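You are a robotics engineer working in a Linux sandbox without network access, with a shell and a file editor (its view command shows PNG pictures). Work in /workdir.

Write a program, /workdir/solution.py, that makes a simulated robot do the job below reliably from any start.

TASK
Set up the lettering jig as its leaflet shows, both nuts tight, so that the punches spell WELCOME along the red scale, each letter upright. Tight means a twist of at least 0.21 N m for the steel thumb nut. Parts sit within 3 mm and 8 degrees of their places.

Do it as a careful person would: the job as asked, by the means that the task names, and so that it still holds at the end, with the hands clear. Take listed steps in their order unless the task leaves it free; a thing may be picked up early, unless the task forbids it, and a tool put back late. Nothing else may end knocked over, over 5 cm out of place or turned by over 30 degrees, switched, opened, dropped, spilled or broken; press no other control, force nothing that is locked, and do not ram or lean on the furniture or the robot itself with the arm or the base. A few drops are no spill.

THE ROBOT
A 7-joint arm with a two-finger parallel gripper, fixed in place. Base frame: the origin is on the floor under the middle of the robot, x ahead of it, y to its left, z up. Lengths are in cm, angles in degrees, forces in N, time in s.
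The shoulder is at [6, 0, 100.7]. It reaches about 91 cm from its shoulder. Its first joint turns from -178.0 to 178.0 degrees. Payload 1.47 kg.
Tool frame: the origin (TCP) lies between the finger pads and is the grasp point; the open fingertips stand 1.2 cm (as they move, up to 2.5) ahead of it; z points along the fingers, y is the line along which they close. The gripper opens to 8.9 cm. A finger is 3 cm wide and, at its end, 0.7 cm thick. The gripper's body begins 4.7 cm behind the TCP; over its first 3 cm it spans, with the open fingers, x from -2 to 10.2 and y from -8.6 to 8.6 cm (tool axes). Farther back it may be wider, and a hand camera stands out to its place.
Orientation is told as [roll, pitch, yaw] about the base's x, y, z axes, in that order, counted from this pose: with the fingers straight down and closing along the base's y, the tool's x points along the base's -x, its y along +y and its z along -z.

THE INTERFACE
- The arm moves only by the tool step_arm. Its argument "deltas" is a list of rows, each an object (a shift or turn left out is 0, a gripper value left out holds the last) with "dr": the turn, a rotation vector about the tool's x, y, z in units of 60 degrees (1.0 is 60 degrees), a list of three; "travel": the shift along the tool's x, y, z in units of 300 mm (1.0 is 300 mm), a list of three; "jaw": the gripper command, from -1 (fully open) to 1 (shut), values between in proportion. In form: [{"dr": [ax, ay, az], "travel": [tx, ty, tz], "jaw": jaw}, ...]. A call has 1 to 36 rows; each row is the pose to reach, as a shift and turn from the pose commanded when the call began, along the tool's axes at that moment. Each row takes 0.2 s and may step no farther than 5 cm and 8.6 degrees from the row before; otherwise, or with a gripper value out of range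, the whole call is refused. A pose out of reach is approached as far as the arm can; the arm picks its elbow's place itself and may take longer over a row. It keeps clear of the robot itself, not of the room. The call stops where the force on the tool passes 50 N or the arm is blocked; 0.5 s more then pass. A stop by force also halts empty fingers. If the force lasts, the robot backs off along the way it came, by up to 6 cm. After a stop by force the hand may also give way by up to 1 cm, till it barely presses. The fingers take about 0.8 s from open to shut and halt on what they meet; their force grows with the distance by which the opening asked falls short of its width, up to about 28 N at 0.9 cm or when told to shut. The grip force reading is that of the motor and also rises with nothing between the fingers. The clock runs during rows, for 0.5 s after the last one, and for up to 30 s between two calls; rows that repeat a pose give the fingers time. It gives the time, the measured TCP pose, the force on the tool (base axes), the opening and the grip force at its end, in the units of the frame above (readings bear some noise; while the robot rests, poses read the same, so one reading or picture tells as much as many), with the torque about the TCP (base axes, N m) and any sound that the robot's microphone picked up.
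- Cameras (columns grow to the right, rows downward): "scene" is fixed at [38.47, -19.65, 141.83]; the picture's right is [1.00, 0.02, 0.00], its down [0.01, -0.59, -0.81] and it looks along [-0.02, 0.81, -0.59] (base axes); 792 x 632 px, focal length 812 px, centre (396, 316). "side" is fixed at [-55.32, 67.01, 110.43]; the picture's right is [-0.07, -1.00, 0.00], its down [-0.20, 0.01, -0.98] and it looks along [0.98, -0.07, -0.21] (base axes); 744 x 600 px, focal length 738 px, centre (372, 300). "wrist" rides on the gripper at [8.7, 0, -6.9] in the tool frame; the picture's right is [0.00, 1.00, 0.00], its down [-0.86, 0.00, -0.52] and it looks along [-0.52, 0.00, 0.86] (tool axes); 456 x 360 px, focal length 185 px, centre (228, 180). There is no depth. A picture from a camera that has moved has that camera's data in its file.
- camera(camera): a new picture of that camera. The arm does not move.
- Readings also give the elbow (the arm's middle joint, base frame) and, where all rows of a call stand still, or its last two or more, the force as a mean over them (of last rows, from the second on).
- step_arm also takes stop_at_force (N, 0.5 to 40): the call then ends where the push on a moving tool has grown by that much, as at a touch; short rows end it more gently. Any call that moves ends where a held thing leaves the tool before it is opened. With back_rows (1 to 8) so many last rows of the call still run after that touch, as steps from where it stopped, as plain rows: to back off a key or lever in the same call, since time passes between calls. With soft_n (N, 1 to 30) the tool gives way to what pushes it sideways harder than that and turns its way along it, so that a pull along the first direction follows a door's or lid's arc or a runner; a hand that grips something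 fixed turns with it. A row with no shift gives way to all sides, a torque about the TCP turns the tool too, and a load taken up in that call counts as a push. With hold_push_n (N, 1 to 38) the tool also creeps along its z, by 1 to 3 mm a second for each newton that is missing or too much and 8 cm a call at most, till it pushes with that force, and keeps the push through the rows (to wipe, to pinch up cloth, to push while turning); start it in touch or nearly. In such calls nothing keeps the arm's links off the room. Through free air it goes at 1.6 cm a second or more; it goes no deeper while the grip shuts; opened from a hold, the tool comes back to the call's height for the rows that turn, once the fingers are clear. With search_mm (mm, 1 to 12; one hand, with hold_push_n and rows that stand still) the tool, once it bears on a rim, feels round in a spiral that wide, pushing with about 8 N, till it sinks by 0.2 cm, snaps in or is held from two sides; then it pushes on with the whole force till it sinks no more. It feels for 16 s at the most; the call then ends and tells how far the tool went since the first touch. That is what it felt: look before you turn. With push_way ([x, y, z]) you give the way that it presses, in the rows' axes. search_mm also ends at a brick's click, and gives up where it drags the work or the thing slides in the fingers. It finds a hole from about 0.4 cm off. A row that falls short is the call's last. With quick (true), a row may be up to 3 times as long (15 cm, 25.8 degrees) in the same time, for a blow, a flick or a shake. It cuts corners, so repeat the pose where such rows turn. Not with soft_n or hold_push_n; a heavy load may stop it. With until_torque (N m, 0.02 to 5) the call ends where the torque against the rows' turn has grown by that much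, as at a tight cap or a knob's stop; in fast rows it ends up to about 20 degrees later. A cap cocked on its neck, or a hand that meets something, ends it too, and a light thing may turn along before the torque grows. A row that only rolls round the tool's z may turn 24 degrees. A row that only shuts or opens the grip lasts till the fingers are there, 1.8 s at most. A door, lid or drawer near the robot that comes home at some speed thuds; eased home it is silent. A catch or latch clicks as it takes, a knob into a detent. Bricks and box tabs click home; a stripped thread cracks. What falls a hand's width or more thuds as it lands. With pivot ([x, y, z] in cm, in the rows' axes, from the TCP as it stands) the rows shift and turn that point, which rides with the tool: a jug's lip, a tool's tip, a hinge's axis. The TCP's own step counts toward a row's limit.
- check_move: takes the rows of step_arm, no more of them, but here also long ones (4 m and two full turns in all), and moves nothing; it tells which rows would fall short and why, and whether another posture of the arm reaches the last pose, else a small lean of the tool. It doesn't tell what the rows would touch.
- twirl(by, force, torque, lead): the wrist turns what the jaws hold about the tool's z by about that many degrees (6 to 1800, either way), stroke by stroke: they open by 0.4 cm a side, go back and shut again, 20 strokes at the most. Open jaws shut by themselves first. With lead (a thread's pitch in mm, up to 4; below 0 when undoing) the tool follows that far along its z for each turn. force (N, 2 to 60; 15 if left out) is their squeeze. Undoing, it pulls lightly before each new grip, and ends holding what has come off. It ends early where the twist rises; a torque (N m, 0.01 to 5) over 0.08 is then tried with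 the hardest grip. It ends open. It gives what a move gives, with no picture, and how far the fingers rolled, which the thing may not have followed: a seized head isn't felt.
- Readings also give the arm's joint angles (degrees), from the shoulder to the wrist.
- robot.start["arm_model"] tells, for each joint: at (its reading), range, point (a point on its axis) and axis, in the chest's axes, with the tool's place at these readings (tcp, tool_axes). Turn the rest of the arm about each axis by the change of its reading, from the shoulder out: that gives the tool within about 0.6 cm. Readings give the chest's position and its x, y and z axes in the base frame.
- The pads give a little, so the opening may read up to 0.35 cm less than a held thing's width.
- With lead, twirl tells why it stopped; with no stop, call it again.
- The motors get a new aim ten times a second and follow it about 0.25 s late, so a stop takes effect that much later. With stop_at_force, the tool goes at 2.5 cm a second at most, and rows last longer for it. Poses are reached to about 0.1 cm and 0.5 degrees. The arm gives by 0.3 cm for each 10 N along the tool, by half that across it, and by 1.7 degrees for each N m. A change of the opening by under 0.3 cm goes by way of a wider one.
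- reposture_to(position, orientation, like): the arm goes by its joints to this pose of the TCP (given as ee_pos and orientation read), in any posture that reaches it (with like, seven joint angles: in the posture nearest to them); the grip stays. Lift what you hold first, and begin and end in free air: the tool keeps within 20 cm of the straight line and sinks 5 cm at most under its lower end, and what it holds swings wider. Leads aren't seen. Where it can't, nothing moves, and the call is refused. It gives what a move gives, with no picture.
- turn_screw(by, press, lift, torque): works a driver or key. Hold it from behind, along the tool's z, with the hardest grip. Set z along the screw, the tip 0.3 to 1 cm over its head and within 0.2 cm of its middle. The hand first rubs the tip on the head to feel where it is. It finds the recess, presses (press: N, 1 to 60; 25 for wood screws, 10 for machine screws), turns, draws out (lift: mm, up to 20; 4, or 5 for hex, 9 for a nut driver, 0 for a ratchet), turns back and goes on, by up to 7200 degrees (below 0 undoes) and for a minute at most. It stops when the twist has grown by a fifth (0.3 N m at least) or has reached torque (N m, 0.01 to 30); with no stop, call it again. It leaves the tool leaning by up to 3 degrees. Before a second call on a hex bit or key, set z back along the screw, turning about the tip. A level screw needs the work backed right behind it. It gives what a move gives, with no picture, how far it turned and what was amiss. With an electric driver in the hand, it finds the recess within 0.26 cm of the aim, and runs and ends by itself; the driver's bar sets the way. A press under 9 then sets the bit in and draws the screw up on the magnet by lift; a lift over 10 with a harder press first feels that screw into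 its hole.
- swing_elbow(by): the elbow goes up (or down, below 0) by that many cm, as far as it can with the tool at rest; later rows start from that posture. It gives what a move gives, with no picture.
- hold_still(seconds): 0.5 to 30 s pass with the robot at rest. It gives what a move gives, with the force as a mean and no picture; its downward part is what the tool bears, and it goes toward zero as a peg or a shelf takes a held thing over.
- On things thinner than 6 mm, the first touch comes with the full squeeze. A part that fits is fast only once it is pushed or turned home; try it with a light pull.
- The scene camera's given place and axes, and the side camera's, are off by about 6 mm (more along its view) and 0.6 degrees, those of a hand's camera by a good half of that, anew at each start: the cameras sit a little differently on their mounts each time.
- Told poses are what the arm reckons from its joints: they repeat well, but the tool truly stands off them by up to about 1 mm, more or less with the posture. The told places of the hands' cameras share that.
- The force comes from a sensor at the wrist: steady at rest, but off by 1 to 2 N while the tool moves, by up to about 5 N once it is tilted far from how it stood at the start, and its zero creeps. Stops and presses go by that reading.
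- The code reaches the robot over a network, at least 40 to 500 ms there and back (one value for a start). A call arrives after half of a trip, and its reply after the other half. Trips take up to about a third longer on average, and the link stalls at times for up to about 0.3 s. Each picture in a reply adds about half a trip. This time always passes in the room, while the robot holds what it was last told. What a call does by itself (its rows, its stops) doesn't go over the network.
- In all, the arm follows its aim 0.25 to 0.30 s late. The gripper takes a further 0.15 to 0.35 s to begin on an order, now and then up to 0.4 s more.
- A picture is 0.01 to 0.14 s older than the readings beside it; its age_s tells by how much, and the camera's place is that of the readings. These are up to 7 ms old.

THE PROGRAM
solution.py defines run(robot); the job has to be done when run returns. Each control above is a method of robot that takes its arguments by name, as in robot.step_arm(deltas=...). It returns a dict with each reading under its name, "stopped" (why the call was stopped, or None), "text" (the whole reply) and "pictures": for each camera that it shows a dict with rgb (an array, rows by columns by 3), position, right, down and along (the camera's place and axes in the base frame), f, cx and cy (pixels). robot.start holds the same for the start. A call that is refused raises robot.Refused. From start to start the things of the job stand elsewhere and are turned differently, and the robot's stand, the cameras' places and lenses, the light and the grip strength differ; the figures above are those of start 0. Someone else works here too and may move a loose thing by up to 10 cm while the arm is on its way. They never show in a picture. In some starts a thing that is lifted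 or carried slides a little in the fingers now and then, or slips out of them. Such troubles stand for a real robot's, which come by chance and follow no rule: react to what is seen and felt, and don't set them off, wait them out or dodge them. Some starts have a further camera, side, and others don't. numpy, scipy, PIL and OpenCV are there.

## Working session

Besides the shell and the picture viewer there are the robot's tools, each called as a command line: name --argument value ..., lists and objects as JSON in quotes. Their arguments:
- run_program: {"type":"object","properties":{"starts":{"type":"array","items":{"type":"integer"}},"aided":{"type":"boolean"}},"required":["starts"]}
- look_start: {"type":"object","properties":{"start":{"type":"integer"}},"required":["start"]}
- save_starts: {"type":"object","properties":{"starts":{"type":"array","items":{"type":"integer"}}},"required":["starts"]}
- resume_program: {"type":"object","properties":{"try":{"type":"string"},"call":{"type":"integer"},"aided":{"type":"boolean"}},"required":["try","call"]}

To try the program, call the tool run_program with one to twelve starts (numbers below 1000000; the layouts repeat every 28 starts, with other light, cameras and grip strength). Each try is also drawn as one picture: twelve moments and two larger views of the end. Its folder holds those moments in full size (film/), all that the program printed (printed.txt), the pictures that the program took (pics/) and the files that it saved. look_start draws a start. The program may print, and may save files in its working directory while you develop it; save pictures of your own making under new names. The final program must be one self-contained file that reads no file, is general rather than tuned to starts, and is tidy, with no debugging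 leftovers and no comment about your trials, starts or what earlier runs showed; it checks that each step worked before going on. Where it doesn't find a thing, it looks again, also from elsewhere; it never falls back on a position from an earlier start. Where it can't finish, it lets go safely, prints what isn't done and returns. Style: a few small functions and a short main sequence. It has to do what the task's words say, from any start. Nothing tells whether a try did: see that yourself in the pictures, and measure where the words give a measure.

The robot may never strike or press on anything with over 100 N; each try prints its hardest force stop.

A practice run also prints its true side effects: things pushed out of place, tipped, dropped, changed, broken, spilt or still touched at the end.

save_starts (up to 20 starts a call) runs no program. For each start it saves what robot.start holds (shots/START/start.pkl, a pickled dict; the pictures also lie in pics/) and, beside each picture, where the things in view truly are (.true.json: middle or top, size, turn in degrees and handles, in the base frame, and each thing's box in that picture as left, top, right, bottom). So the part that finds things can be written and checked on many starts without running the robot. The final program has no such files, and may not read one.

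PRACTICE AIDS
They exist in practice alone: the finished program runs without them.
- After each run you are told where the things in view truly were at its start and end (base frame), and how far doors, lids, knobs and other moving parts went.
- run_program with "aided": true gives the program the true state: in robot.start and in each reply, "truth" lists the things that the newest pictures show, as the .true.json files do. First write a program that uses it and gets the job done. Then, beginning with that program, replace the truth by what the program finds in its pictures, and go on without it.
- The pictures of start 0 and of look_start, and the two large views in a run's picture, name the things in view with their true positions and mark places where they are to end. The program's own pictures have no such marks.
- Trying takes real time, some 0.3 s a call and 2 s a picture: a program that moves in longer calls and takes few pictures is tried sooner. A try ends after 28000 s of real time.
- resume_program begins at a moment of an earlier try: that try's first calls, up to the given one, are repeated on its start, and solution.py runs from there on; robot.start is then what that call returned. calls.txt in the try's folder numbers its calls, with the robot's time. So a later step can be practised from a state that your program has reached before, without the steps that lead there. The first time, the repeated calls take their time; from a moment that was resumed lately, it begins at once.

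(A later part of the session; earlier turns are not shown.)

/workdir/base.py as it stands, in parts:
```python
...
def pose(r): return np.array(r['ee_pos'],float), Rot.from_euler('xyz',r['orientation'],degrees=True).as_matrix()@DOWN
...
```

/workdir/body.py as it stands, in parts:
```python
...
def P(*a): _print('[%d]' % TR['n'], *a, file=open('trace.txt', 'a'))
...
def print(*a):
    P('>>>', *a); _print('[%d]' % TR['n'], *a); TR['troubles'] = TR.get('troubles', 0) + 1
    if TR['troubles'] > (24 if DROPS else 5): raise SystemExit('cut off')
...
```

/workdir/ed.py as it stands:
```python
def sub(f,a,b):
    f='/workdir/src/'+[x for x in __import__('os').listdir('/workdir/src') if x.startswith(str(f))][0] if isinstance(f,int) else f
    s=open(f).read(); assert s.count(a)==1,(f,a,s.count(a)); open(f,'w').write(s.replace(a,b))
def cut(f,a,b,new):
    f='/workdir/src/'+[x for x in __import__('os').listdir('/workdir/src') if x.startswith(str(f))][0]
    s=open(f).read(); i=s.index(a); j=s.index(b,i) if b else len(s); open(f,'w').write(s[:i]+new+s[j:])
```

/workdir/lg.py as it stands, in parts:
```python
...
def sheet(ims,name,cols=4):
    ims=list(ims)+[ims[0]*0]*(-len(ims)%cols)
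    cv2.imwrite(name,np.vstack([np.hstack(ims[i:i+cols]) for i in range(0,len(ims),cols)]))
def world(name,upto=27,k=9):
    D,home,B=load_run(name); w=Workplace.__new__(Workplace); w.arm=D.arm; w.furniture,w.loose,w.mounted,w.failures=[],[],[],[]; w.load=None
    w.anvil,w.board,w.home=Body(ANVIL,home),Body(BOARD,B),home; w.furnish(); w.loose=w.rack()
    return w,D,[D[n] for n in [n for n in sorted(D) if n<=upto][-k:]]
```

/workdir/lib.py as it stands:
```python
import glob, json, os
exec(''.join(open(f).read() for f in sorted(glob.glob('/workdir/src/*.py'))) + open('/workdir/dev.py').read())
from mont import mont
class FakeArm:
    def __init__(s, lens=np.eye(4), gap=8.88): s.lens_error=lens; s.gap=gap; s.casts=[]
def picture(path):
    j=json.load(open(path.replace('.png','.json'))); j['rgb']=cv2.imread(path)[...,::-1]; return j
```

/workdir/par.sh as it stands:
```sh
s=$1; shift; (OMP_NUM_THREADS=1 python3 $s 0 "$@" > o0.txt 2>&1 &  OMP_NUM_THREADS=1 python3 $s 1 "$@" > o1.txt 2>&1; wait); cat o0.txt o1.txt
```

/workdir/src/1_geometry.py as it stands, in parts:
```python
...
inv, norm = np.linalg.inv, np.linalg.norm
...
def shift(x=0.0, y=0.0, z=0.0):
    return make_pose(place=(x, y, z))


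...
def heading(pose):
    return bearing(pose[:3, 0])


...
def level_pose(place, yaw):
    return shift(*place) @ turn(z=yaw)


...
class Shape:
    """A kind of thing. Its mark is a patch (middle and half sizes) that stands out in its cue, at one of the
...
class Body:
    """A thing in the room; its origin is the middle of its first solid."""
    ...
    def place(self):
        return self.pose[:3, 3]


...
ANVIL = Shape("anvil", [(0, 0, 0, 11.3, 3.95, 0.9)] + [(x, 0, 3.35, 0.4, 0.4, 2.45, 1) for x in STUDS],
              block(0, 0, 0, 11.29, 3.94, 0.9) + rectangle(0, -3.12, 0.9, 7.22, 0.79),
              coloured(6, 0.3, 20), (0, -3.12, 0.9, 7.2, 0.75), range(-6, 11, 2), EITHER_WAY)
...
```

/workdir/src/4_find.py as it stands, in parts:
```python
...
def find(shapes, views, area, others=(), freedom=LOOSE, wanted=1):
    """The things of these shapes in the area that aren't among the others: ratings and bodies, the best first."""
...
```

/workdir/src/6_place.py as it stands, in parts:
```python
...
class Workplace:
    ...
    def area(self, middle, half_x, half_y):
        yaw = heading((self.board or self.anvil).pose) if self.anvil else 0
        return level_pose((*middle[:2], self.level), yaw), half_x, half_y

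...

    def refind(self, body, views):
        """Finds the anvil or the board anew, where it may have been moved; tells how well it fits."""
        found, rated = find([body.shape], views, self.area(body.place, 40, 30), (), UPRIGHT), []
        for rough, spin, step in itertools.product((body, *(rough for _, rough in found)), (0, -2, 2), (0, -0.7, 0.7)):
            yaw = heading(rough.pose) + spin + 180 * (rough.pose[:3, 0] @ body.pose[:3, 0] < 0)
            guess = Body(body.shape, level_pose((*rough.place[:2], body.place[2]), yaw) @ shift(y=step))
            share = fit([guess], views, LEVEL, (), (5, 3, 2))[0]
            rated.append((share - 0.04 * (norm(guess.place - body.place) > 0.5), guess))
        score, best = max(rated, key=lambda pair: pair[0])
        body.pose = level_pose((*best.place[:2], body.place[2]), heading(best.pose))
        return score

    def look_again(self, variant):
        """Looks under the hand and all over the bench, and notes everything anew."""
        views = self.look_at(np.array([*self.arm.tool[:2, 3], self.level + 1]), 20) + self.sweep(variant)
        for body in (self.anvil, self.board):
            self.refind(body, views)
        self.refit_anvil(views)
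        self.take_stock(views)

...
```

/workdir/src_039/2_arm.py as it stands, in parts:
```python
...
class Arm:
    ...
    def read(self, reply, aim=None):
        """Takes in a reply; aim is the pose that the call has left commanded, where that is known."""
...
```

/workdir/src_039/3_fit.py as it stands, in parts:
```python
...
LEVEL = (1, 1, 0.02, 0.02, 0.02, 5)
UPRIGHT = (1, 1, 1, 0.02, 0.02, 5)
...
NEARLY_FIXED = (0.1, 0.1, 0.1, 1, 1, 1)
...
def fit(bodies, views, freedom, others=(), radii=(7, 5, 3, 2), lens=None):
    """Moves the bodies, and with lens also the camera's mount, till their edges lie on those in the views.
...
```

View /workdir/pics/my_202.png

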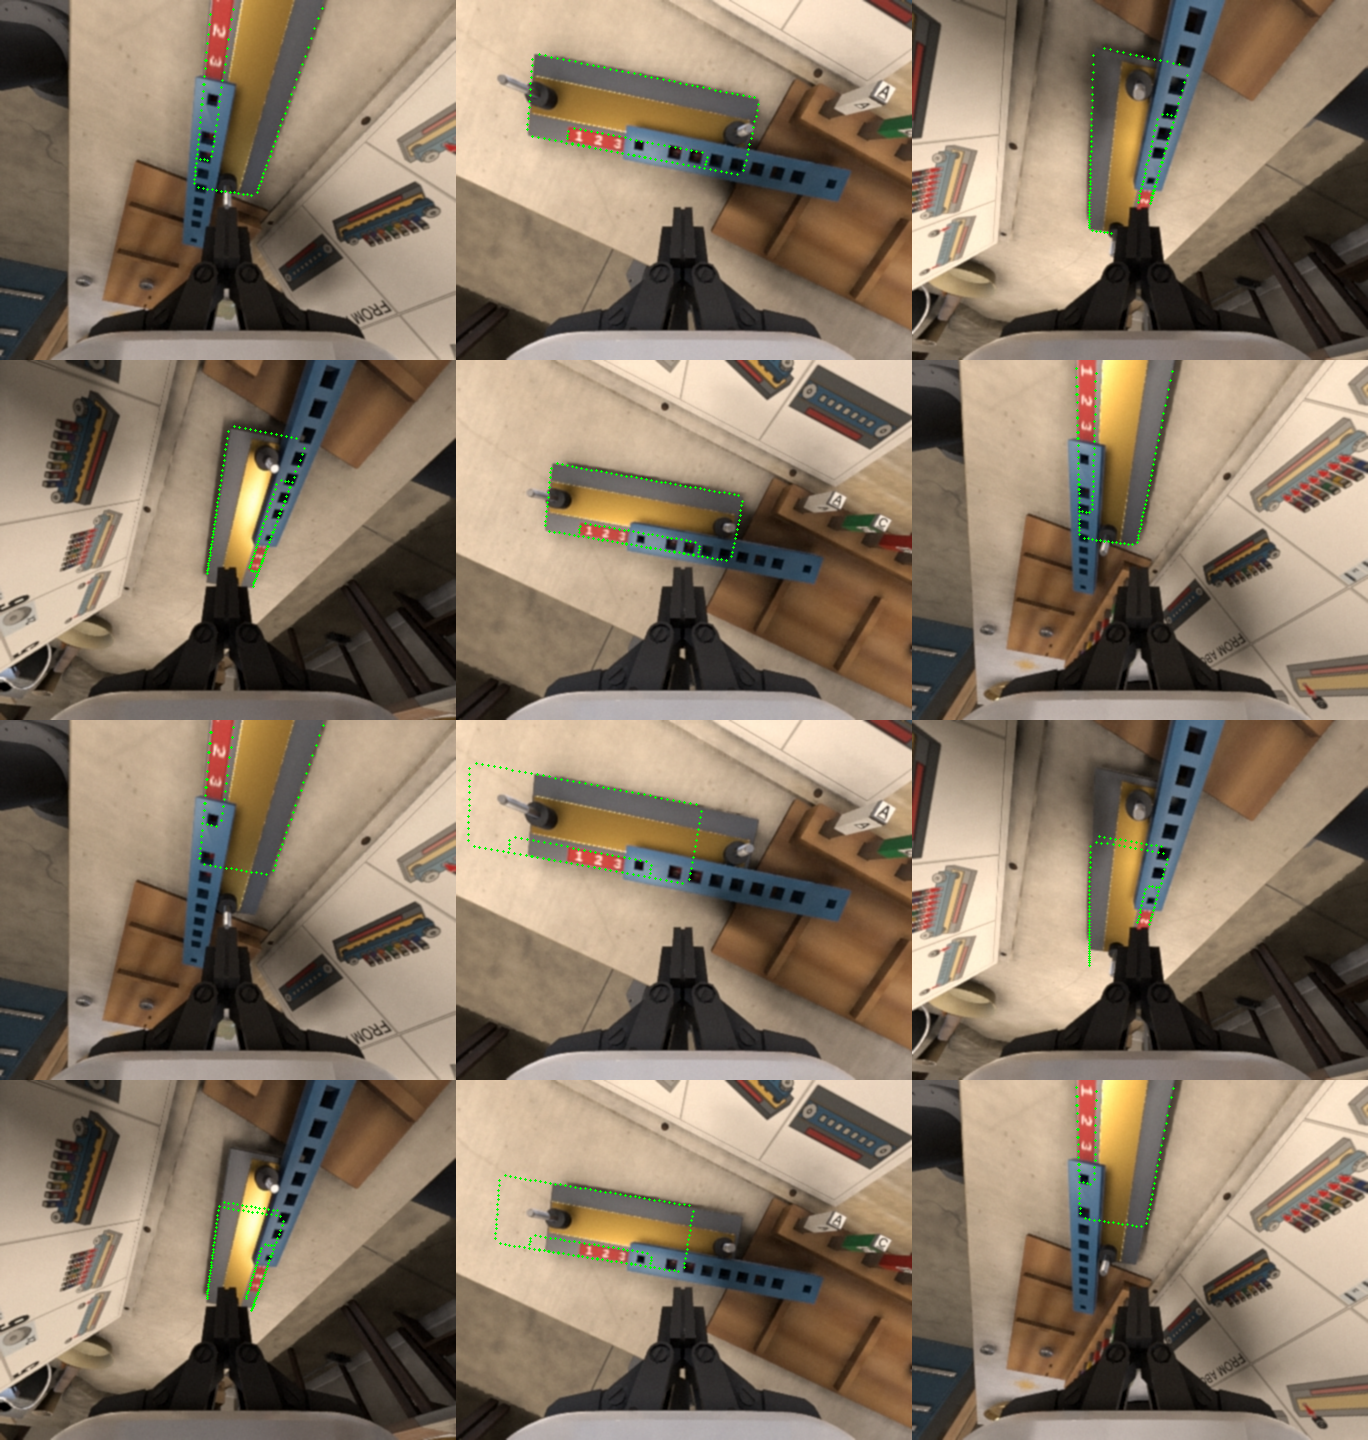

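```bash
cd /workdir && python3 - <<'E'
from ed import *
cut(6,"    def refind(self, body, views):","    def look_again",'''    def refind(self, body, views):
        """Finds the anvil or the board anew, where it may have been moved; tells how well it fits.

        Its short edges are given extra weight, since the long ones fit as well when it is shifted lengthwise.
        """
        ends = Shape("short edges", body.shape.solids, [edge for edge in body.shape.edges if abs(edge[4]) > 0.9])
        found, rated = find([body.shape], views, self.area(body.place, 40, 30), (), UPRIGHT), []
        for rough, spin, step in itertools.product((body, *(rough for _, rough in found)), (0, -2, 2), (0, -0.7, 0.7)):
            yaw = heading(rough.pose) + spin + 180 * (rough.pose[:3, 0] @ body.pose[:3, 0] < 0)
            guess = Body(body.shape, level_pose((*rough.place[:2], body.place[2]), yaw) @ shift(y=step))
            share = fit([guess], views, LEVEL, (), (5, 3, 2))[0]
            merit = share + 0.5 * fit([Body(ends, guess.pose)], views, NEARLY_FIXED, (), (2,))[0]
            rated.append((merit - 0.05 * (norm(guess.place - body.place) > 0.5), share, guess))
        _, share, best = max(rated, key=lambda entry: entry[0])
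        body.pose = level_pose((*best.place[:2], body.place[2]), heading(best.pose))
        return share

''')
E
cat > t67.py <<'E'
from lg import *
import sys,re
part=int(sys.argv[1])
names=sorted(os.path.basename(os.path.dirname(p)) for p in glob.glob('runs/03[89]_*/views.pkl'))
ends = Shape("short edges", ANVIL.solids, [edge for edge in ANVIL.edges if abs(edge[4]) > 0.9])
out=[]
for name in names[part::2]:
    ev=[int(m) for m in re.findall(r'\[(\d+)\] stock',open(f'runs/{name}/trace.txt').read())][1:]
    if not ev: continue
    w,D,V=world(name,ev[0],12)
    for n in ev:
        V=[D[k] for k in [k for k in sorted(D) if k<=n][-12:]]
        ts=[t for v in V for t in v.truth if 'anvil' in t['name']]
        if not ts: continue
        t=ts[-1]; P=level_pose((*t['centre'][:2],w.anvil.place[2]),t['yaw']); S=[]
        for dx in (0,-5.5,-3,3,5.5):
            g=Body(ANVIL,P@shift(x=dx)); s=fit([g],V,LEVEL,(),(5,3,2))[0]; e=fit([Body(ends,g.pose)],V,NEARLY_FIXED,(),(2,))[0]; S.append((s,s+.5*e))
        S=np.array(S); out.append((round(float(S[0,0]-S[1:,0].max()),2),round(float(S[0,1]-S[1:,1].max()),2),name,n))
print(len(out),sorted(out)[:8])
E
time sh par.sh t67.py
```

```text
40 [(0.06, 0.21, '038_start200', 85), (0.06, 0.22, '039_start202', 242), (0.07, 0.23, '038_start202', 204), (0.07, 0.25, '039_start202', 427), (0.07, 0.27, '039_start202', 390), (0.08, 0.25, '038_start208', 209), (0.08, 0.26, '038_start200', 323), (0.09, 0.26, '039_start211', 354)]
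46 [(-0.07, 0.16, '039_start206', 85), (0.05, 0.27, '039_start214', 96), (0.06, 0.24, '039_start210', 164), (0.07, 0.23, '039_start210', 329), (0.08, 0.21, '038_start205', 178), (0.08, 0.26, '038_start203', 168), (0.09, 0.22, '038_start207', 733), (0.09, 0.24, '039_start216', 412)]
real	0m28.700s
user	0m50.434s
sys	0m2.932s
```

```bash
cd /workdir && rm -rf src_040 && cp -r src src_040 && cat src/*.py > solution.py && python3 -m py_compile solution.py && wc -l solution.py && awk 'length>122{print FNR": "length}' solution.py; grep -n "open(\|pickle\|truth\|print(" solution.py; python3 -m pyflakes solution.py 2>&1 | head
```

```text
1440 solution.py
460: 124
807: 123
1418:            print(f"Trouble: {trouble}.")
1440:    print("Not done: " + "; ".join(name for name, _ in steps) if steps else "The jig is set up.")
python3.13: No module named pyflakes
```

run_program --starts '[300,301,302,303,304,305,306,307,308,309]' --aided false

```text
start 300: the program ran to its end; ended at 1507 s after 425 calls; force stops 0; side effects: none; picture: runs/040_start300/film.png
truly, at the start (base frame, cm): blank door plate middle [33.3, 38.7, 75.9], turned -42.0 degrees; blue guide bar middle [37.7, 43.6, 76.6], turned -42.0 degrees; black spacer middle [47.4, 34.0, 75.5], turned 31.0 degrees; black spacer middle [33.1, 28.9, 74.7], turned -129.0 degrees; green letter punch middle [38.5, 52.3, 78.4], turned -42.0 degrees; red letter punch middle [41.8, 49.3, 78.4], turned -42.0 degrees; red letter punch middle [45.1, 46.4, 78.4], turned -42.0 degrees; yellow letter punch middle [48.3, 43.4, 78.4], turned -42.0 degrees; purple letter punch middle [51.6, 40.5, 78.4], turned -42.0 degrees; orange letter punch middle [58.1, 34.6, 78.4], turned -42.0 degrees; blue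 letter punch middle [61.4, 31.6, 78.4], turned -42.0 degrees; steel thumb nut middle [25.3, 36.9, 74.6], turned 165.0 degrees; steel thumb nut middle [51.0, 19.6, 75.4], turned -156.0 degrees; white letter punch middle [35.3, 55.2, 78.4], turned -42.0 degrees; jig anvil middle [21.2, 64.4, 77.3], turned -45.0 degrees
truly, at the end (base frame, cm): blank door plate middle [20.6, 63.5, 75.9], turned -41.0 degrees; blue guide bar middle [20.5, 63.6, 78.3], turned -41.0 degrees; black spacer middle [13.5, 69.7, 76.8], turned 148.0 degrees; black spacer middle [27.7, 57.3, 76.8], turned -118.0 degrees; green letter punch middle [20.5, 63.6, 79.7], turned -40.0 degrees; red letter punch middle [17.5, 66.2, 79.7], turned -40.0 degrees; red letter punch middle [25.1, 59.7, 79.7], turned -41.0 degrees; yellow letter punch middle [19.0, 64.9, 79.7], turned -41.0 degrees; purple letter punch middle [23.5, 61.0, 79.7], turned -40.0 degrees; orange letter punch middle [22.0, 62.3, 79.7], turned -41.0 degrees; blue letter punch middle [16.0, 67.5, 79.7], turned -40.0 degrees; steel thumb nut middle [27.7, 57.4, 79.7], turned 149.0 degrees; steel thumb nut middle [13.4, 69.6, 79.7], turned -149.0 degrees; jig anvil middle [20.5, 63.5, 77.3], turned -41.0 degrees; white letter punch middle [35.3, 55.2, 78.4], turned -42.0 degrees; jig leaflet middle [34.6, 78.5, 87.9], turned -45.0 degrees
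Trouble: the part slipped out of the fingers.
The jig is set up.

start 301: the program ran to its end; ended at 1646 s after 459 calls; force stops 0; side effects: none; picture: runs/040_start301/film.png
truly, at the start (base frame, cm): blank door plate middle [29.7, 34.6, 75.9], turned -42.0 degrees; blue guide bar middle [34.1, 39.5, 76.6], turned -42.0 degrees; black spacer middle [59.4, 30.9, 75.1], turned 54.0 degrees; black spacer middle [46.1, 28.6, 75.5], turned 22.0 degrees; green letter punch middle [34.9, 48.2, 78.4], turned -42.0 degrees; red letter punch middle [38.2, 45.3, 78.4], turned -42.0 degrees; red letter punch middle [41.5, 42.4, 78.4], turned -42.0 degrees; yellow letter punch middle [44.7, 39.5, 78.4], turned -42.0 degrees; purple letter punch middle [48.0, 36.5, 78.4], turned -42.0 degrees; orange letter punch middle [54.6, 30.7, 78.4], turned -42.0 degrees; blue letter punch middle [57.9, 27.8, 78.4], turned -42.0 degrees; steel thumb nut middle [51.3, 19.4, 75.4], turned -12.0 degrees; steel thumb nut middle [34.9, 20.4, 74.6], turned -60.0 degrees; pink letter punch middle [51.3, 33.6, 78.4], turned -42.0 degrees; punch board middle [40.1, 34.2, 75.5], turned -42.0 degrees
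truly, at the end (base frame, cm): blank door plate middle [17.6, 60.7, 75.9], turned -45.0 degrees; blue guide bar middle [17.6, 60.8, 78.3], turned -45.0 degrees; black spacer middle [11.0, 67.4, 76.8], turned 75.0 degrees; green letter punch middle [17.6, 60.8, 79.7], turned -45.0 degrees; red letter punch middle [14.7, 63.6, 79.7], turned -46.0 degrees; red letter punch middle [21.8, 56.5, 79.7], turned -45.0 degrees; yellow letter punch middle [16.1, 62.2, 79.7], turned -46.0 degrees; purple letter punch middle [20.4, 58.0, 79.7], turned -45.0 degrees; orange letter punch middle [19.0, 59.4, 79.7], turned -45.0 degrees; blue letter punch middle [13.3, 65.1, 79.7], turned -45.0 degrees; steel thumb nut middle [24.2, 54.1, 79.7], turned 22.0 degrees; steel thumb nut middle [11.0, 67.4, 79.7], turned -29.0 degrees; jig anvil middle [17.6, 60.7, 77.3], turned -45.0 degrees; white letter punch middle [31.6, 51.1, 78.4], turned -42.0 degrees; jig leaflet middle [31.1, 74.9, 87.9], turned -45.0 degrees; punch board middle [40.1, 34.2, 75.5], turned -42.0 degrees
Trouble: no spacer is to be seen.
Trouble: no spacer is to be seen.
Trouble: the part slipped out of the fingers.
The jig is set up.

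start 302: the program ran to its end; ended at 1789 s after 547 calls; force stops 0; side effects: none; picture: runs/040_start302/film.png
truly, at the start (base frame, cm): blank door plate middle [36.3, 40.6, 75.9], turned -45.0 degrees; blue guide bar middle [43.7, 47.0, 76.2], turned -45.0 degrees; black spacer middle [49.3, 31.6, 75.5], turned 79.0 degrees; black spacer middle [59.9, 26.7, 75.5], turned -45.0 degrees; green letter punch middle [42.3, 53.9, 78.4], turned -45.0 degrees; red letter punch middle [45.4, 50.8, 78.4], turned -45.0 degrees; red letter punch middle [48.5, 47.7, 78.4], turned -45.0 degrees; yellow letter punch middle [51.6, 44.6, 78.4], turned -45.0 degrees; purple letter punch middle [54.7, 41.5, 78.4], turned -45.0 degrees; orange letter punch middle [60.9, 35.2, 78.4], turned -45.0 degrees; blue letter punch middle [64.1, 32.1, 78.4], turned -45.0 degrees; steel thumb nut middle [47.0, 24.4, 75.0], turned -151.0 degrees; steel thumb nut middle [53.3, 24.9, 75.4], turned 124.0 degrees; white letter punch middle [39.2, 57.0, 78.4], turned -45.0 degrees; punch board middle [46.7, 39.6, 75.5], turned -45.0 degrees; pink letter punch middle [57.8, 38.3, 78.4], turned -45.0 degrees
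truly, at the end (base frame, cm): blank door plate middle [24.2, 67.2, 75.9], turned -39.0 degrees; blue guide bar middle [24.3, 67.2, 78.3], turned -39.0 degrees; black spacer middle [17.1, 73.1, 76.8], turned 101.0 degrees; black spacer middle [31.5, 61.1, 76.8], turned -16.0 degrees; green letter punch middle [24.2, 67.2, 79.7], turned -39.0 degrees; red letter punch middle [21.2, 69.7, 79.7], turned -39.0 degrees; red letter punch middle [28.9, 63.4, 79.7], turned -39.0 degrees; yellow letter punch middle [22.7, 68.5, 79.7], turned -39.0 degrees; purple letter punch middle [27.3, 64.6, 79.7], turned -40.0 degrees; orange letter punch middle [25.8, 65.9, 79.7], turned -39.0 degrees; blue letter punch middle [19.6, 71.0, 79.7], turned -39.0 degrees; steel thumb nut middle [17.0, 73.1, 79.7], turned -160.0 degrees; steel thumb nut middle [31.5, 61.1, 79.7], turned 123.0 degrees; jig anvil middle [24.3, 67.1, 77.3], turned -39.0 degrees; white letter punch middle [39.2, 57.0, 78.4], turned -45.0 degrees; jig leaflet middle [38.1, 82.0, 87.9], turned -45.0 degrees
Trouble: the part slipped out of the fingers.
Trouble: the fingers have no room at the door plate.
Trouble: the thumb nut is not tight.
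The jig is set up.

start 303: the program ran to its end; ended at 1315 s after 385 calls; force stops 0; side effects: none; picture: runs/040_start303/film.png
truly, at the start (base frame, cm): blank door plate middle [39.0, 29.0, 75.9], turned -44.0 degrees; blue guide bar middle [43.6, 33.7, 76.6], turned -44.0 degrees; black spacer middle [51.3, 15.7, 75.5], turned 74.0 degrees; black spacer middle [63.7, 31.3, 74.7], turned 135.0 degrees; green letter punch middle [44.8, 42.3, 78.4], turned -44.0 degrees; red letter punch middle [47.9, 39.3, 78.4], turned -44.0 degrees; red letter punch middle [51.1, 36.2, 78.4], turned -44.0 degrees; yellow letter punch middle [54.2, 33.1, 78.4], turned -44.0 degrees; purple letter punch middle [57.4, 30.1, 78.4], turned -44.0 degrees; orange letter punch middle [63.7, 23.9, 78.4], turned -44.0 degrees; blue letter punch middle [66.8, 20.8, 78.4], turned -44.0 degrees; steel thumb nut middle [54.2, 41.8, 74.9], turned 136.0 degrees; steel thumb nut middle [61.2, 35.5, 74.6], turned -54.0 degrees; white letter punch middle [41.6, 45.4, 78.4], turned -44.0 degrees; jig anvil middle [28.3, 57.3, 77.3], turned -45.0 degrees
truly, at the end (base frame, cm): blank door plate middle [28.3, 57.2, 75.9], turned 135.0 degrees; blue guide bar middle [28.2, 57.3, 78.3], turned 135.0 degrees; black spacer middle [21.6, 63.9, 76.8], turned 134.0 degrees; black spacer middle [34.9, 50.6, 76.8], turned 173.0 degrees; green letter punch middle [28.2, 57.3, 79.7], turned -45.0 degrees; red letter punch middle [25.4, 60.1, 79.7], turned -45.0 degrees; red letter punch middle [32.4, 53.1, 79.7], turned -45.0 degrees; yellow letter punch middle [26.8, 58.7, 79.7], turned -45.0 degrees; purple letter punch middle [31.0, 54.5, 79.7], turned -45.0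 degrees; orange letter punch middle [29.6, 55.8, 79.7], turned -45.0 degrees; blue letter punch middle [24.0, 61.5, 79.7], turned -45.0 degrees; steel thumb nut middle [21.6, 63.9, 79.7], turned 116.0 degrees; steel thumb nut middle [34.9, 50.6, 79.7], turned -58.0 degrees; jig anvil middle [28.2, 57.2, 77.3], turned -45.0 degrees; white letter punch middle [41.6, 45.4, 78.4], turned -44.0 degrees; jig leaflet middle [41.7, 71.4, 87.9], turned -45.0 degrees
The jig is set up.

start 304: the program ran to its end; ended at 1527 s after 470 calls; force stops 0; side effects: none; picture: runs/040_start304/film.png
truly, at the start (base frame, cm): blank door plate middle [36.4, 41.4, 75.9], turned -45.0 degrees; blue guide bar middle [39.4, 43.5, 76.6], turned 134.0 degrees; black spacer middle [47.5, 25.0, 75.1], turned -110.0 degrees; black spacer middle [38.9, 30.7, 74.7], turned -2.0 degrees; green letter punch middle [42.3, 54.7, 78.4], turned -45.0 degrees; red letter punch middle [45.4, 51.6, 78.4], turned -45.0 degrees; red letter punch middle [48.6, 48.5, 78.4], turned -45.0 degrees; yellow letter punch middle [51.7, 45.4, 78.4], turned -45.0 degrees; purple letter punch middle [54.8, 42.3, 78.4], turned -45.0 degrees; orange letter punch middle [61.0, 36.0, 78.4], turned -45.0 degrees; blue letter punch middle [64.1, 32.9, 78.4], turned -45.0 degrees; steel thumb nut middle [47.1, 44.7, 75.4], turned 46.0 degrees; steel thumb nut middle [51.5, 33.5, 75.4], turned 18.0 degrees; pink letter punch middle [57.9, 39.1, 78.4], turned -45.0 degrees
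truly, at the end (base frame, cm): blank door plate middle [24.7, 67.0, 75.9], turned -40.0 degrees; blue guide bar middle [24.5, 67.0, 78.3], turned 140.0 degrees; black spacer middle [31.8, 61.0, 76.8], turned -166.0 degrees; black spacer middle [17.4, 73.1, 76.8], turned 24.0 degrees; green letter punch middle [24.5, 67.0, 79.7], turned -40.0 degrees; red letter punch middle [21.4, 69.6, 79.7], turned -40.0 degrees; red letter punch middle [29.1, 63.2, 79.7], turned -40.0 degrees; yellow letter punch middle [23.0, 68.3, 79.7], turned -40.0 degrees; purple letter punch middle [27.6, 64.4, 79.7], turned -40.0 degrees; orange letter punch middle [26.0, 65.8, 79.7], turned -40.0 degrees; blue letter punch middle [20.0, 70.8, 79.7], turned -40.0 degrees; steel thumb nut middle [31.8, 61.0, 79.7], turned 30.0 degrees; steel thumb nut middle [17.4, 73.0, 79.7], turned 15.0 degrees; jig anvil middle [24.6, 67.0, 77.3], turned -40.0 degrees; white letter punch middle [39.2, 57.8, 78.4], turned -45.0 degrees; jig leaflet middle [38.1, 82.0, 87.9], turned -45.0 degrees
Trouble: the part slipped out of the fingers.
The jig is set up.

start 305: the program ran to its end; ended at 1554 s after 462 calls; force stops 0; side effects: none; picture: runs/040_start305/film.png
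truly, at the start (base frame, cm): blank door plate middle [37.5, 41.3, 75.9], turned -46.0 degrees; blue guide bar middle [59.5, 31.0, 76.1], turned -50.0 degrees; black spacer middle [46.6, 22.2, 74.7], turned -138.0 degrees; black spacer middle [43.0, 26.6, 74.7], turned 103.0 degrees; green letter punch middle [43.6, 54.5, 78.4], turned -46.0 degrees; red letter punch middle [46.7, 51.4, 78.4], turned -46.0 degrees; red letter punch middle [49.8, 48.2, 78.4], turned -46.0 degrees; yellow letter punch middle [52.9, 45.1, 78.4], turned -46.0 degrees; purple letter punch middle [55.9, 41.9, 78.4], turned -46.0 degrees; orange letter punch middle [62.1, 35.6, 78.4], turned -46.0 degrees; blue letter punch middle [65.1, 32.5, 78.4], turned -46.0 degrees; steel thumb nut middle [37.7, 31.4, 74.6], turned 5.0 degrees; steel thumb nut middle [49.2, 40.3, 75.4], turned 45.0 degrees
truly, at the end (base frame, cm): blank door plate middle [24.5, 67.1, 75.9], turned -40.0 degrees; blue guide bar middle [24.6, 67.1, 78.3], turned 140.0 degrees; black spacer middle [31.7, 61.0, 76.8], turned -127.0 degrees; black spacer middle [17.3, 73.2, 76.8], turned 131.0 degrees; green letter punch middle [24.5, 67.2, 79.7], turned -40.0 degrees; red letter punch middle [21.5, 69.7, 79.7], turned -40.0 degrees; red letter punch middle [29.2, 63.2, 79.7], turned -40.0 degrees; yellow letter punch middle [23.0, 68.5, 79.7], turned -40.0 degrees; purple letter punch middle [27.6, 64.6, 79.7], turned -40.0 degrees; orange letter punch middle [26.1, 65.9, 79.7], turned -40.0 degrees; blue letter punch middle [20.0, 71.0, 79.7], turned -40.0 degrees; steel thumb nut middle [17.3, 73.1, 79.7], turned 1.0 degrees; steel thumb nut middle [31.7, 61.0, 79.7], turned 94.0 degrees; jig anvil middle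 [24.5, 67.1, 77.3], turned -40.0 degrees; white letter punch middle [40.6, 57.7, 78.4], turned -46.0 degrees; jig leaflet middle [38.1, 82.0, 87.9], turned -45.0 degrees
Trouble: the spacer is no longer where it was.
The jig is set up.

start 306: the program ran to its end; ended at 1433 s after 376 calls; force stops 0; side effects: none; picture: runs/040_start306/film.png
truly, at the start (base frame, cm): blank door plate middle [34.2, 30.9, 75.9], turned -45.0 degrees; blue guide bar middle [38.8, 35.6, 76.6], turned -45.0 degrees; black spacer middle [46.6, 14.9, 75.5], turned 151.0 degrees; black spacer middle [21.7, 42.4, 74.7], turned -84.0 degrees; green letter punch middle [40.1, 44.3, 78.4], turned -45.0 degrees; red letter punch middle [43.2, 41.1, 78.4], turned -45.0 degrees; red letter punch middle [46.3, 38.0, 78.4], turned -45.0 degrees; yellow letter punch middle [49.4, 34.9, 78.4], turned -45.0 degrees; purple letter punch middle [52.5, 31.8, 78.4], turned -45.0 degrees; orange letter punch middle [58.8, 25.6, 78.4], turned -45.0 degrees; blue letter punch middle [61.9, 22.5, 78.4], turned -45.0 degrees; steel thumb nut middle [29.3, 25.6, 74.6], turned -148.0 degrees; steel thumb nut middle [49.5, 10.8, 75.2], turned 85.0 degrees; pink letter punch middle [55.7, 28.7, 78.4], turned -45.0 degrees; punch board middle [44.5, 30.0, 75.5], turned -45.0 degrees; white letter punch middle [36.9, 47.4, 78.4], turned -45.0 degrees
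truly, at the end (base frame, cm): blank door plate middle [21.2, 57.2, 75.9], turned -45.0 degrees; blue guide bar middle [21.2, 57.3, 78.3], turned -45.0 degrees; black spacer middle [14.5, 63.9, 76.8], turned -102.0 degrees; black spacer middle [27.8, 50.6, 76.8], turned -97.0 degrees; green letter punch middle [21.2, 57.4, 79.7], turned -45.0 degrees; red letter punch middle [18.3, 60.2, 79.7], turned -45.0 degrees; red letter punch middle [25.4, 53.1, 79.7], turned -45.0 degrees; yellow letter punch middle [19.7, 58.8, 79.7], turned -45.0 degrees; purple letter punch middle [24.0, 54.5, 79.7], turned -46.0 degrees; orange letter punch middle [22.6, 56.0, 79.7], turned -45.0 degrees; blue letter punch middle [16.9, 61.6, 79.7], turned -45.0 degrees; steel thumb nut middle [14.5, 63.9, 79.7], turned -141.0 degrees; steel thumb nut middle [27.8, 50.6, 79.7], turned 104.0 degrees; jig anvil middle [21.2, 57.3, 77.3], turned -45.0 degrees; white letter punch middle [36.9, 47.4, 78.4], turned -45.0 degrees; jig leaflet middle [34.6, 71.4, 87.9], turned -45.0 degrees
The jig is set up.

start 307: the program ran to its end; ended at 1514 s after 410 calls; force stops 0; side effects: none; picture: runs/040_start307/film.png
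truly, at the start (base frame, cm): blank door plate middle [36.3, 33.5, 75.9], turned -45.0 degrees; blue guide bar middle [41.0, 38.2, 76.6], turned -45.0 degrees; black spacer middle [45.5, 17.7, 75.0], turned -36.0 degrees; black spacer middle [63.7, 32.7, 74.7], turned 101.0 degrees; green letter punch middle [42.3, 46.8, 78.4], turned -45.0 degrees; red letter punch middle [45.4, 43.7, 78.4], turned -45.0 degrees; red letter punch middle [48.5, 40.6, 78.4], turned -45.0 degrees; yellow letter punch middle [51.6, 37.5, 78.4], turned -45.0 degrees; purple letter punch middle [54.7, 34.4, 78.4], turned -45.0 degrees; orange letter punch middle [60.9, 28.2, 78.4], turned -45.0 degrees; blue letter punch middle [64.1, 25.1, 78.4], turned -45.0 degrees; steel thumb nut middle [54.5, 28.2, 75.4], turned -89.0 degrees; steel thumb nut middle [58.9, 21.1, 75.4], turned 96.0 degrees; pink letter punch middle [57.8, 31.3, 78.4], turned -45.0 degrees; punch board middle [46.7, 32.5, 75.5], turned -45.0 degrees
truly, at the end (base frame, cm): blank door plate middle [24.8, 60.8, 75.9], turned -45.0 degrees; blue guide bar middle [24.8, 60.9, 78.3], turned -45.0 degrees; black spacer middle [18.1, 67.5, 76.8], turned -16.0 degrees; green letter punch middle [24.7, 60.9, 79.7], turned -45.0 degrees; red letter punch middle [21.9, 63.7, 79.7], turned -45.0 degrees; red letter punch middle [29.0, 56.7, 79.7], turned -44.0 degrees; yellow letter punch middle [23.3, 62.3, 79.7], turned -45.0 degrees; purple letter punch middle [27.6, 58.0, 79.7], turned -46.0 degrees; orange letter punch middle [26.2, 59.4, 79.7], turned -45.0 degrees; blue letter punch middle [20.6, 65.1, 79.7], turned -45.0 degrees; steel thumb nut middle [18.1, 67.5, 79.7], turned -74.0 degrees; steel thumb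 nut middle [31.4, 54.2, 79.7], turned 102.0 degrees; jig anvil middle [24.8, 60.8, 77.3], turned -45.0 degrees; white letter punch middle [39.2, 49.9, 78.4], turned -45.0 degrees; jig leaflet middle [38.1, 74.9, 87.9], turned -45.0 degrees; punch board middle [46.7, 32.5, 75.5], turned -45.0 degrees
Trouble: no thumb nut is to be seen.
The jig is set up.

start 308: the program ran to its end; ended at 1609 s after 487 calls; force stops 0; side effects: none; picture: runs/040_start308/film.png
truly, at the start (base frame, cm): blank door plate middle [37.2, 48.0, 75.9], turned -44.0 degrees; blue guide bar middle [45.0, 47.8, 76.6], turned -49.0 degrees; black spacer middle [48.8, 31.7, 75.1], turned -61.0 degrees; black spacer middle [57.3, 38.0, 75.5], turned 139.0 degrees; green letter punch middle [42.9, 61.4, 78.4], turned -44.0 degrees; red letter punch middle [46.0, 58.4, 78.4], turned -44.0 degrees; red letter punch middle [49.2, 55.3, 78.4], turned -44.0 degrees; yellow letter punch middle [52.4, 52.3, 78.4], turned -44.0 degrees; purple letter punch middle [55.5, 49.2, 78.4], turned -44.0 degrees; orange letter punch middle [61.9, 43.1, 78.4], turned -44.0 degrees; blue letter punch middle [65.0, 40.1, 78.4], turned -44.0 degrees; steel thumb nut middle [51.9, 34.7, 75.4], turned -44.0 degrees; steel thumb nut middle [33.5, 42.8, 74.6], turned 46.0 degrees; punch board middle [47.5, 47.2, 75.5], turned -44.0 degrees; white letter punch middle [39.7, 64.5, 78.4], turned -44.0 degrees; pink letter punch middle [58.7, 46.2, 78.4], turned -44.0 degrees
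truly, at the end (base frame, cm): blank door plate middle [24.0, 73.9, 75.9], turned -46.0 degrees; blue guide bar middle [24.0, 73.9, 78.3], turned -46.0 degrees; black spacer middle [30.4, 67.1, 76.8], turned -66.0 degrees; black spacer middle [17.3, 80.6, 76.8], turned 136.0 degrees; green letter punch middle [24.0, 73.8, 79.7], turned -46.0 degrees; red letter punch middle [21.2, 76.7, 79.7], turned -45.0 degrees; red letter punch middle [28.1, 69.6, 79.7], turned -46.0 degrees; yellow letter punch middle [22.6, 75.3, 79.7], turned -46.0 degrees; purple letter punch middle [26.7, 71.0, 79.7], turned -45.0 degrees; orange letter punch middle [25.4, 72.4, 79.7], turned -46.0 degrees; blue letter punch middle [19.8, 78.1, 79.7], turned -46.0 degrees; steel thumb nut middle [30.5, 67.2, 79.7], turned -62.0 degrees; steel thumb nut middle [17.3, 80.6, 79.7], turned 22.0 degrees; jig anvil middle [23.9, 73.9, 77.3], turned -46.0 degrees; white letter punch middle [39.7, 64.5, 78.4], turned -44.0 degrees; jig leaflet middle [38.1, 89.1, 87.9], turned -45.0 degrees
The jig is set up.

start 309: the program ran to its end; ended at 1452 s after 382 calls; force stops 0; side effects: none; picture: runs/040_start309/film.png
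truly, at the start (base frame, cm): blank door plate middle [43.2, 27.0, 75.9], turned -45.0 degrees; blue guide bar middle [47.9, 31.7, 76.6], turned -45.0 degrees; black spacer middle [60.6, 36.1, 75.2], turned 27.0 degrees; black spacer middle [37.4, 24.8, 74.7], turned 79.0 degrees; green letter punch middle [49.2, 40.3, 78.4], turned -45.0 degrees; red letter punch middle [52.3, 37.2, 78.4], turned -45.0 degrees; red letter punch middle [55.4, 34.1, 78.4], turned -45.0 degrees; yellow letter punch middle [58.5, 30.9, 78.4], turned -45.0 degrees; purple letter punch middle [61.6, 27.8, 78.4], turned -45.0 degrees; orange letter punch middle [67.8, 21.6, 78.4], turned -45.0 degrees; blue letter punch middle [70.9, 18.5, 78.4], turned -45.0 degrees; steel thumb nut middle [66.2, 15.2, 75.4], turned -92.0 degrees; steel thumb nut middle [58.7, 6.5, 75.1], turned 91.0 degrees; white letter punch middle [46.1, 43.4, 78.4], turned -45.0 degrees; jig anvil middle [31.8, 53.8, 77.3], turned -45.0 degrees; punch board middle [53.6, 26.0, 75.5], turned -45.0 degrees
truly, at the end (base frame, cm): blank door plate middle [31.8, 53.8, 75.9], turned 135.0 degrees; blue guide bar middle [31.8, 53.8, 78.3], turned 135.0 degrees; black spacer middle [38.4, 47.1, 76.8], turned 67.0 degrees; black spacer middle [25.2, 60.5, 76.8], turned 96.0 degrees; green letter punch middle [31.8, 53.8, 79.7], turned -46.0 degrees; red letter punch middle [28.9, 56.6, 79.7], turned -45.0 degrees; red letter punch middle [36.0, 49.6, 79.7], turned -45.0 degrees; yellow letter punch middle [30.3, 55.2, 79.7], turned -46.0 degrees; purple letter punch middle [34.6, 51.0, 79.7], turned -45.0 degrees; orange letter punch middle [33.2, 52.5, 79.7], turned -45.0 degrees; blue letter punch middle [27.5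, 58.0, 79.7], turned -45.0 degrees; steel thumb nut middle [38.4, 47.1, 79.7], turned -151.0 degrees; steel thumb nut middle [25.2, 60.4, 79.7], turned 34.0 degrees; jig anvil middle [31.8, 53.7, 77.3], turned -45.0 degrees; white letter punch middle [46.1, 43.4, 78.4], turned -45.0 degrees; jig leaflet middle [45.2, 67.9, 87.9], turned -45.0 degrees
The jig is set up.
```

```bash
cd /workdir && cp solution.py solution_040.py && ls runs/040_start302 runs/040_start302/film; ls runs/040_start302/pics | wc -l; for s in 300 301 302 303 304 305 306 307 308 309; do echo -n "$s: "; grep -n "twirl" runs/040_start$s/calls.txt | awk '{printf "%s ", $1}'; echo; done; grep "twirl" runs/040_start302/calls.txt | cut -c1-220
```

```text
runs/040_start302:
calls.txt
film
film.png
pics
printed.txt
solution.py

runs/040_start302/film:
00_0s.png
01_56s.png
02_114s.png
03_174s.png
04_254s.png
05_414s.png
06_519s.png
07_724s.png
08_1022s.png
09_1401s.png
10_1557s.png
11_1789s.png
390
300: 197:197 198:198 199:199 200:200 213:213 214:214 215:215 216:216 229:229 
301: 269:269 270:270 271:271 272:272 285:285 286:286 287:287 288:288 301:301 
302: 308:308 309:309 310:310 311:311 324:324 325:325 326:326 361:361 374:374 
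303: 190:190 191:191 192:192 193:193 206:206 207:207 208:208 209:209 222:222 
304: 271:271 272:272 273:273 274:274 287:287 288:288 289:289 290:290 303:303 
305: 255:255 256:256 257:257 258:258 271:271 272:272 273:273 274:274 287:287 
306: 184:184 185:185 186:186 187:187 200:200 201:201 202:202 203:203 216:216 
307: 220:220 221:221 222:222 223:223 236:236 237:237 238:238 239:239 252:252 
308: 260:260 261:261 262:262 263:263 276:276 277:277 278:278 279:279 292:292 
309: 190:190 191:191 192:192 193:193 206:206 207:207 208:208 209:209 222:222 
308 919.0 s twirl
309 970.7 s twirl
310 1021.8 s twirl
311 1034.5 s twirl
324 1107.4 s twirl
325 1158.1 s twirl
326 1196.8 s twirl
361 1319.5 s twirl
374 1368.3 s twirl
```

View /workdir/runs/040_start302/film.png

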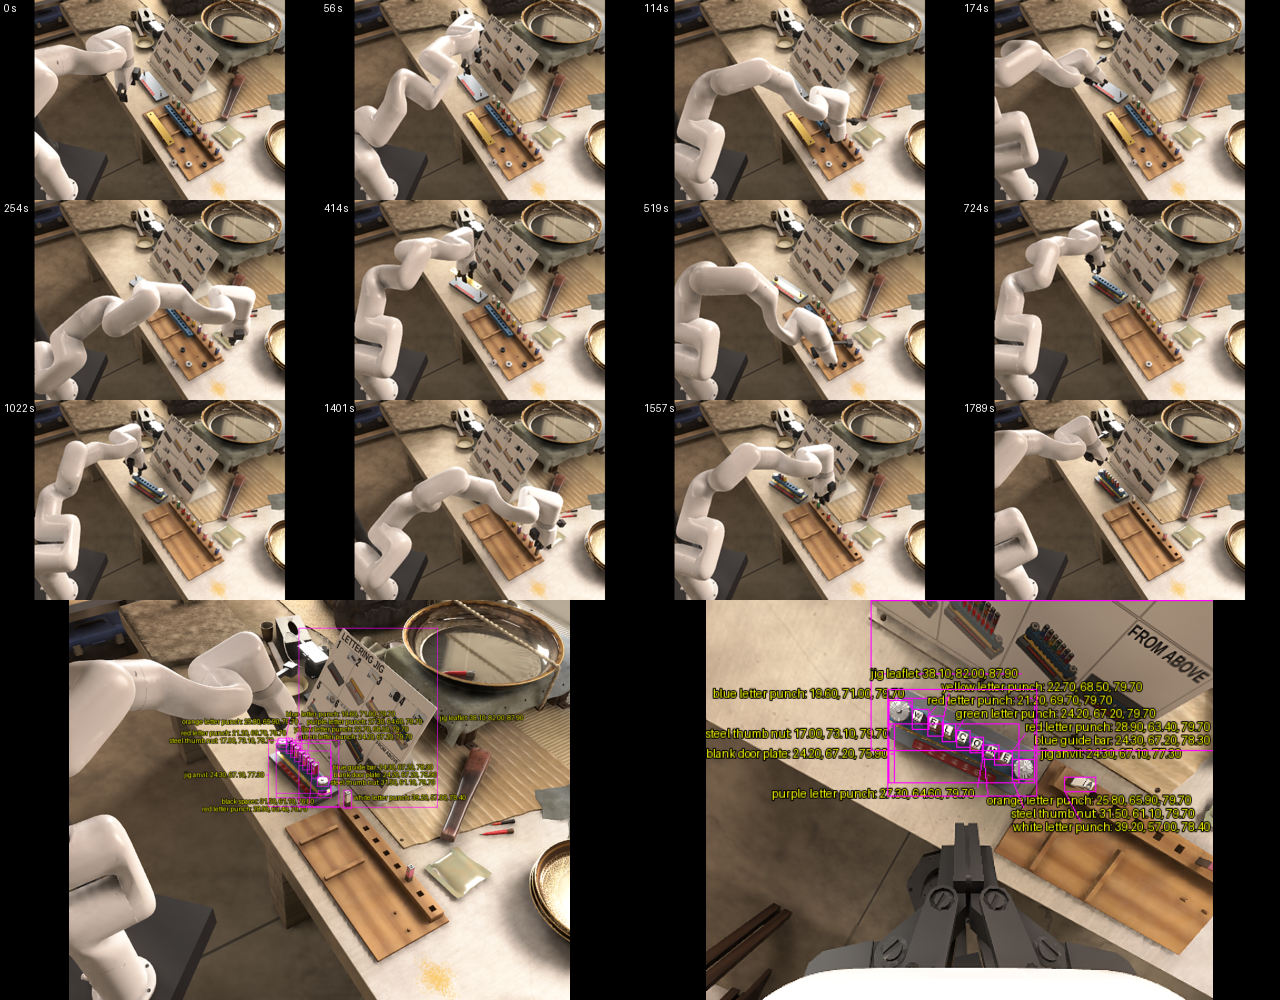

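```bash
cd /workdir && cat > t68.py <<'E'
from lg import *
import sys
ims=[]
for d in sys.argv[1:]:
    fs=sorted(glob.glob(f'runs/{d}/pics/*wrist.png'))[-3:]
    p=picture(fs[1]); im=cv2.imread(fs[1]); 
    c=cv2.resize(im[40:220,68:338],None,fx=1.6,fy=1.6,interpolation=cv2.INTER_CUBIC); cv2.putText(c,d[-3:],(4,18),0,.6,(0,255,0),2); ims.append(c)
sheet(ims,'pics/my_ends.png',4)
E
python3 t68.py $(cd runs; ls -d 040_*)
cat > solution.py <<'E'
def run(robot):
    print("stopped:", robot.start["stopped"]); print(robot.start["text"][:900])
E
```

```text
(no output)
```

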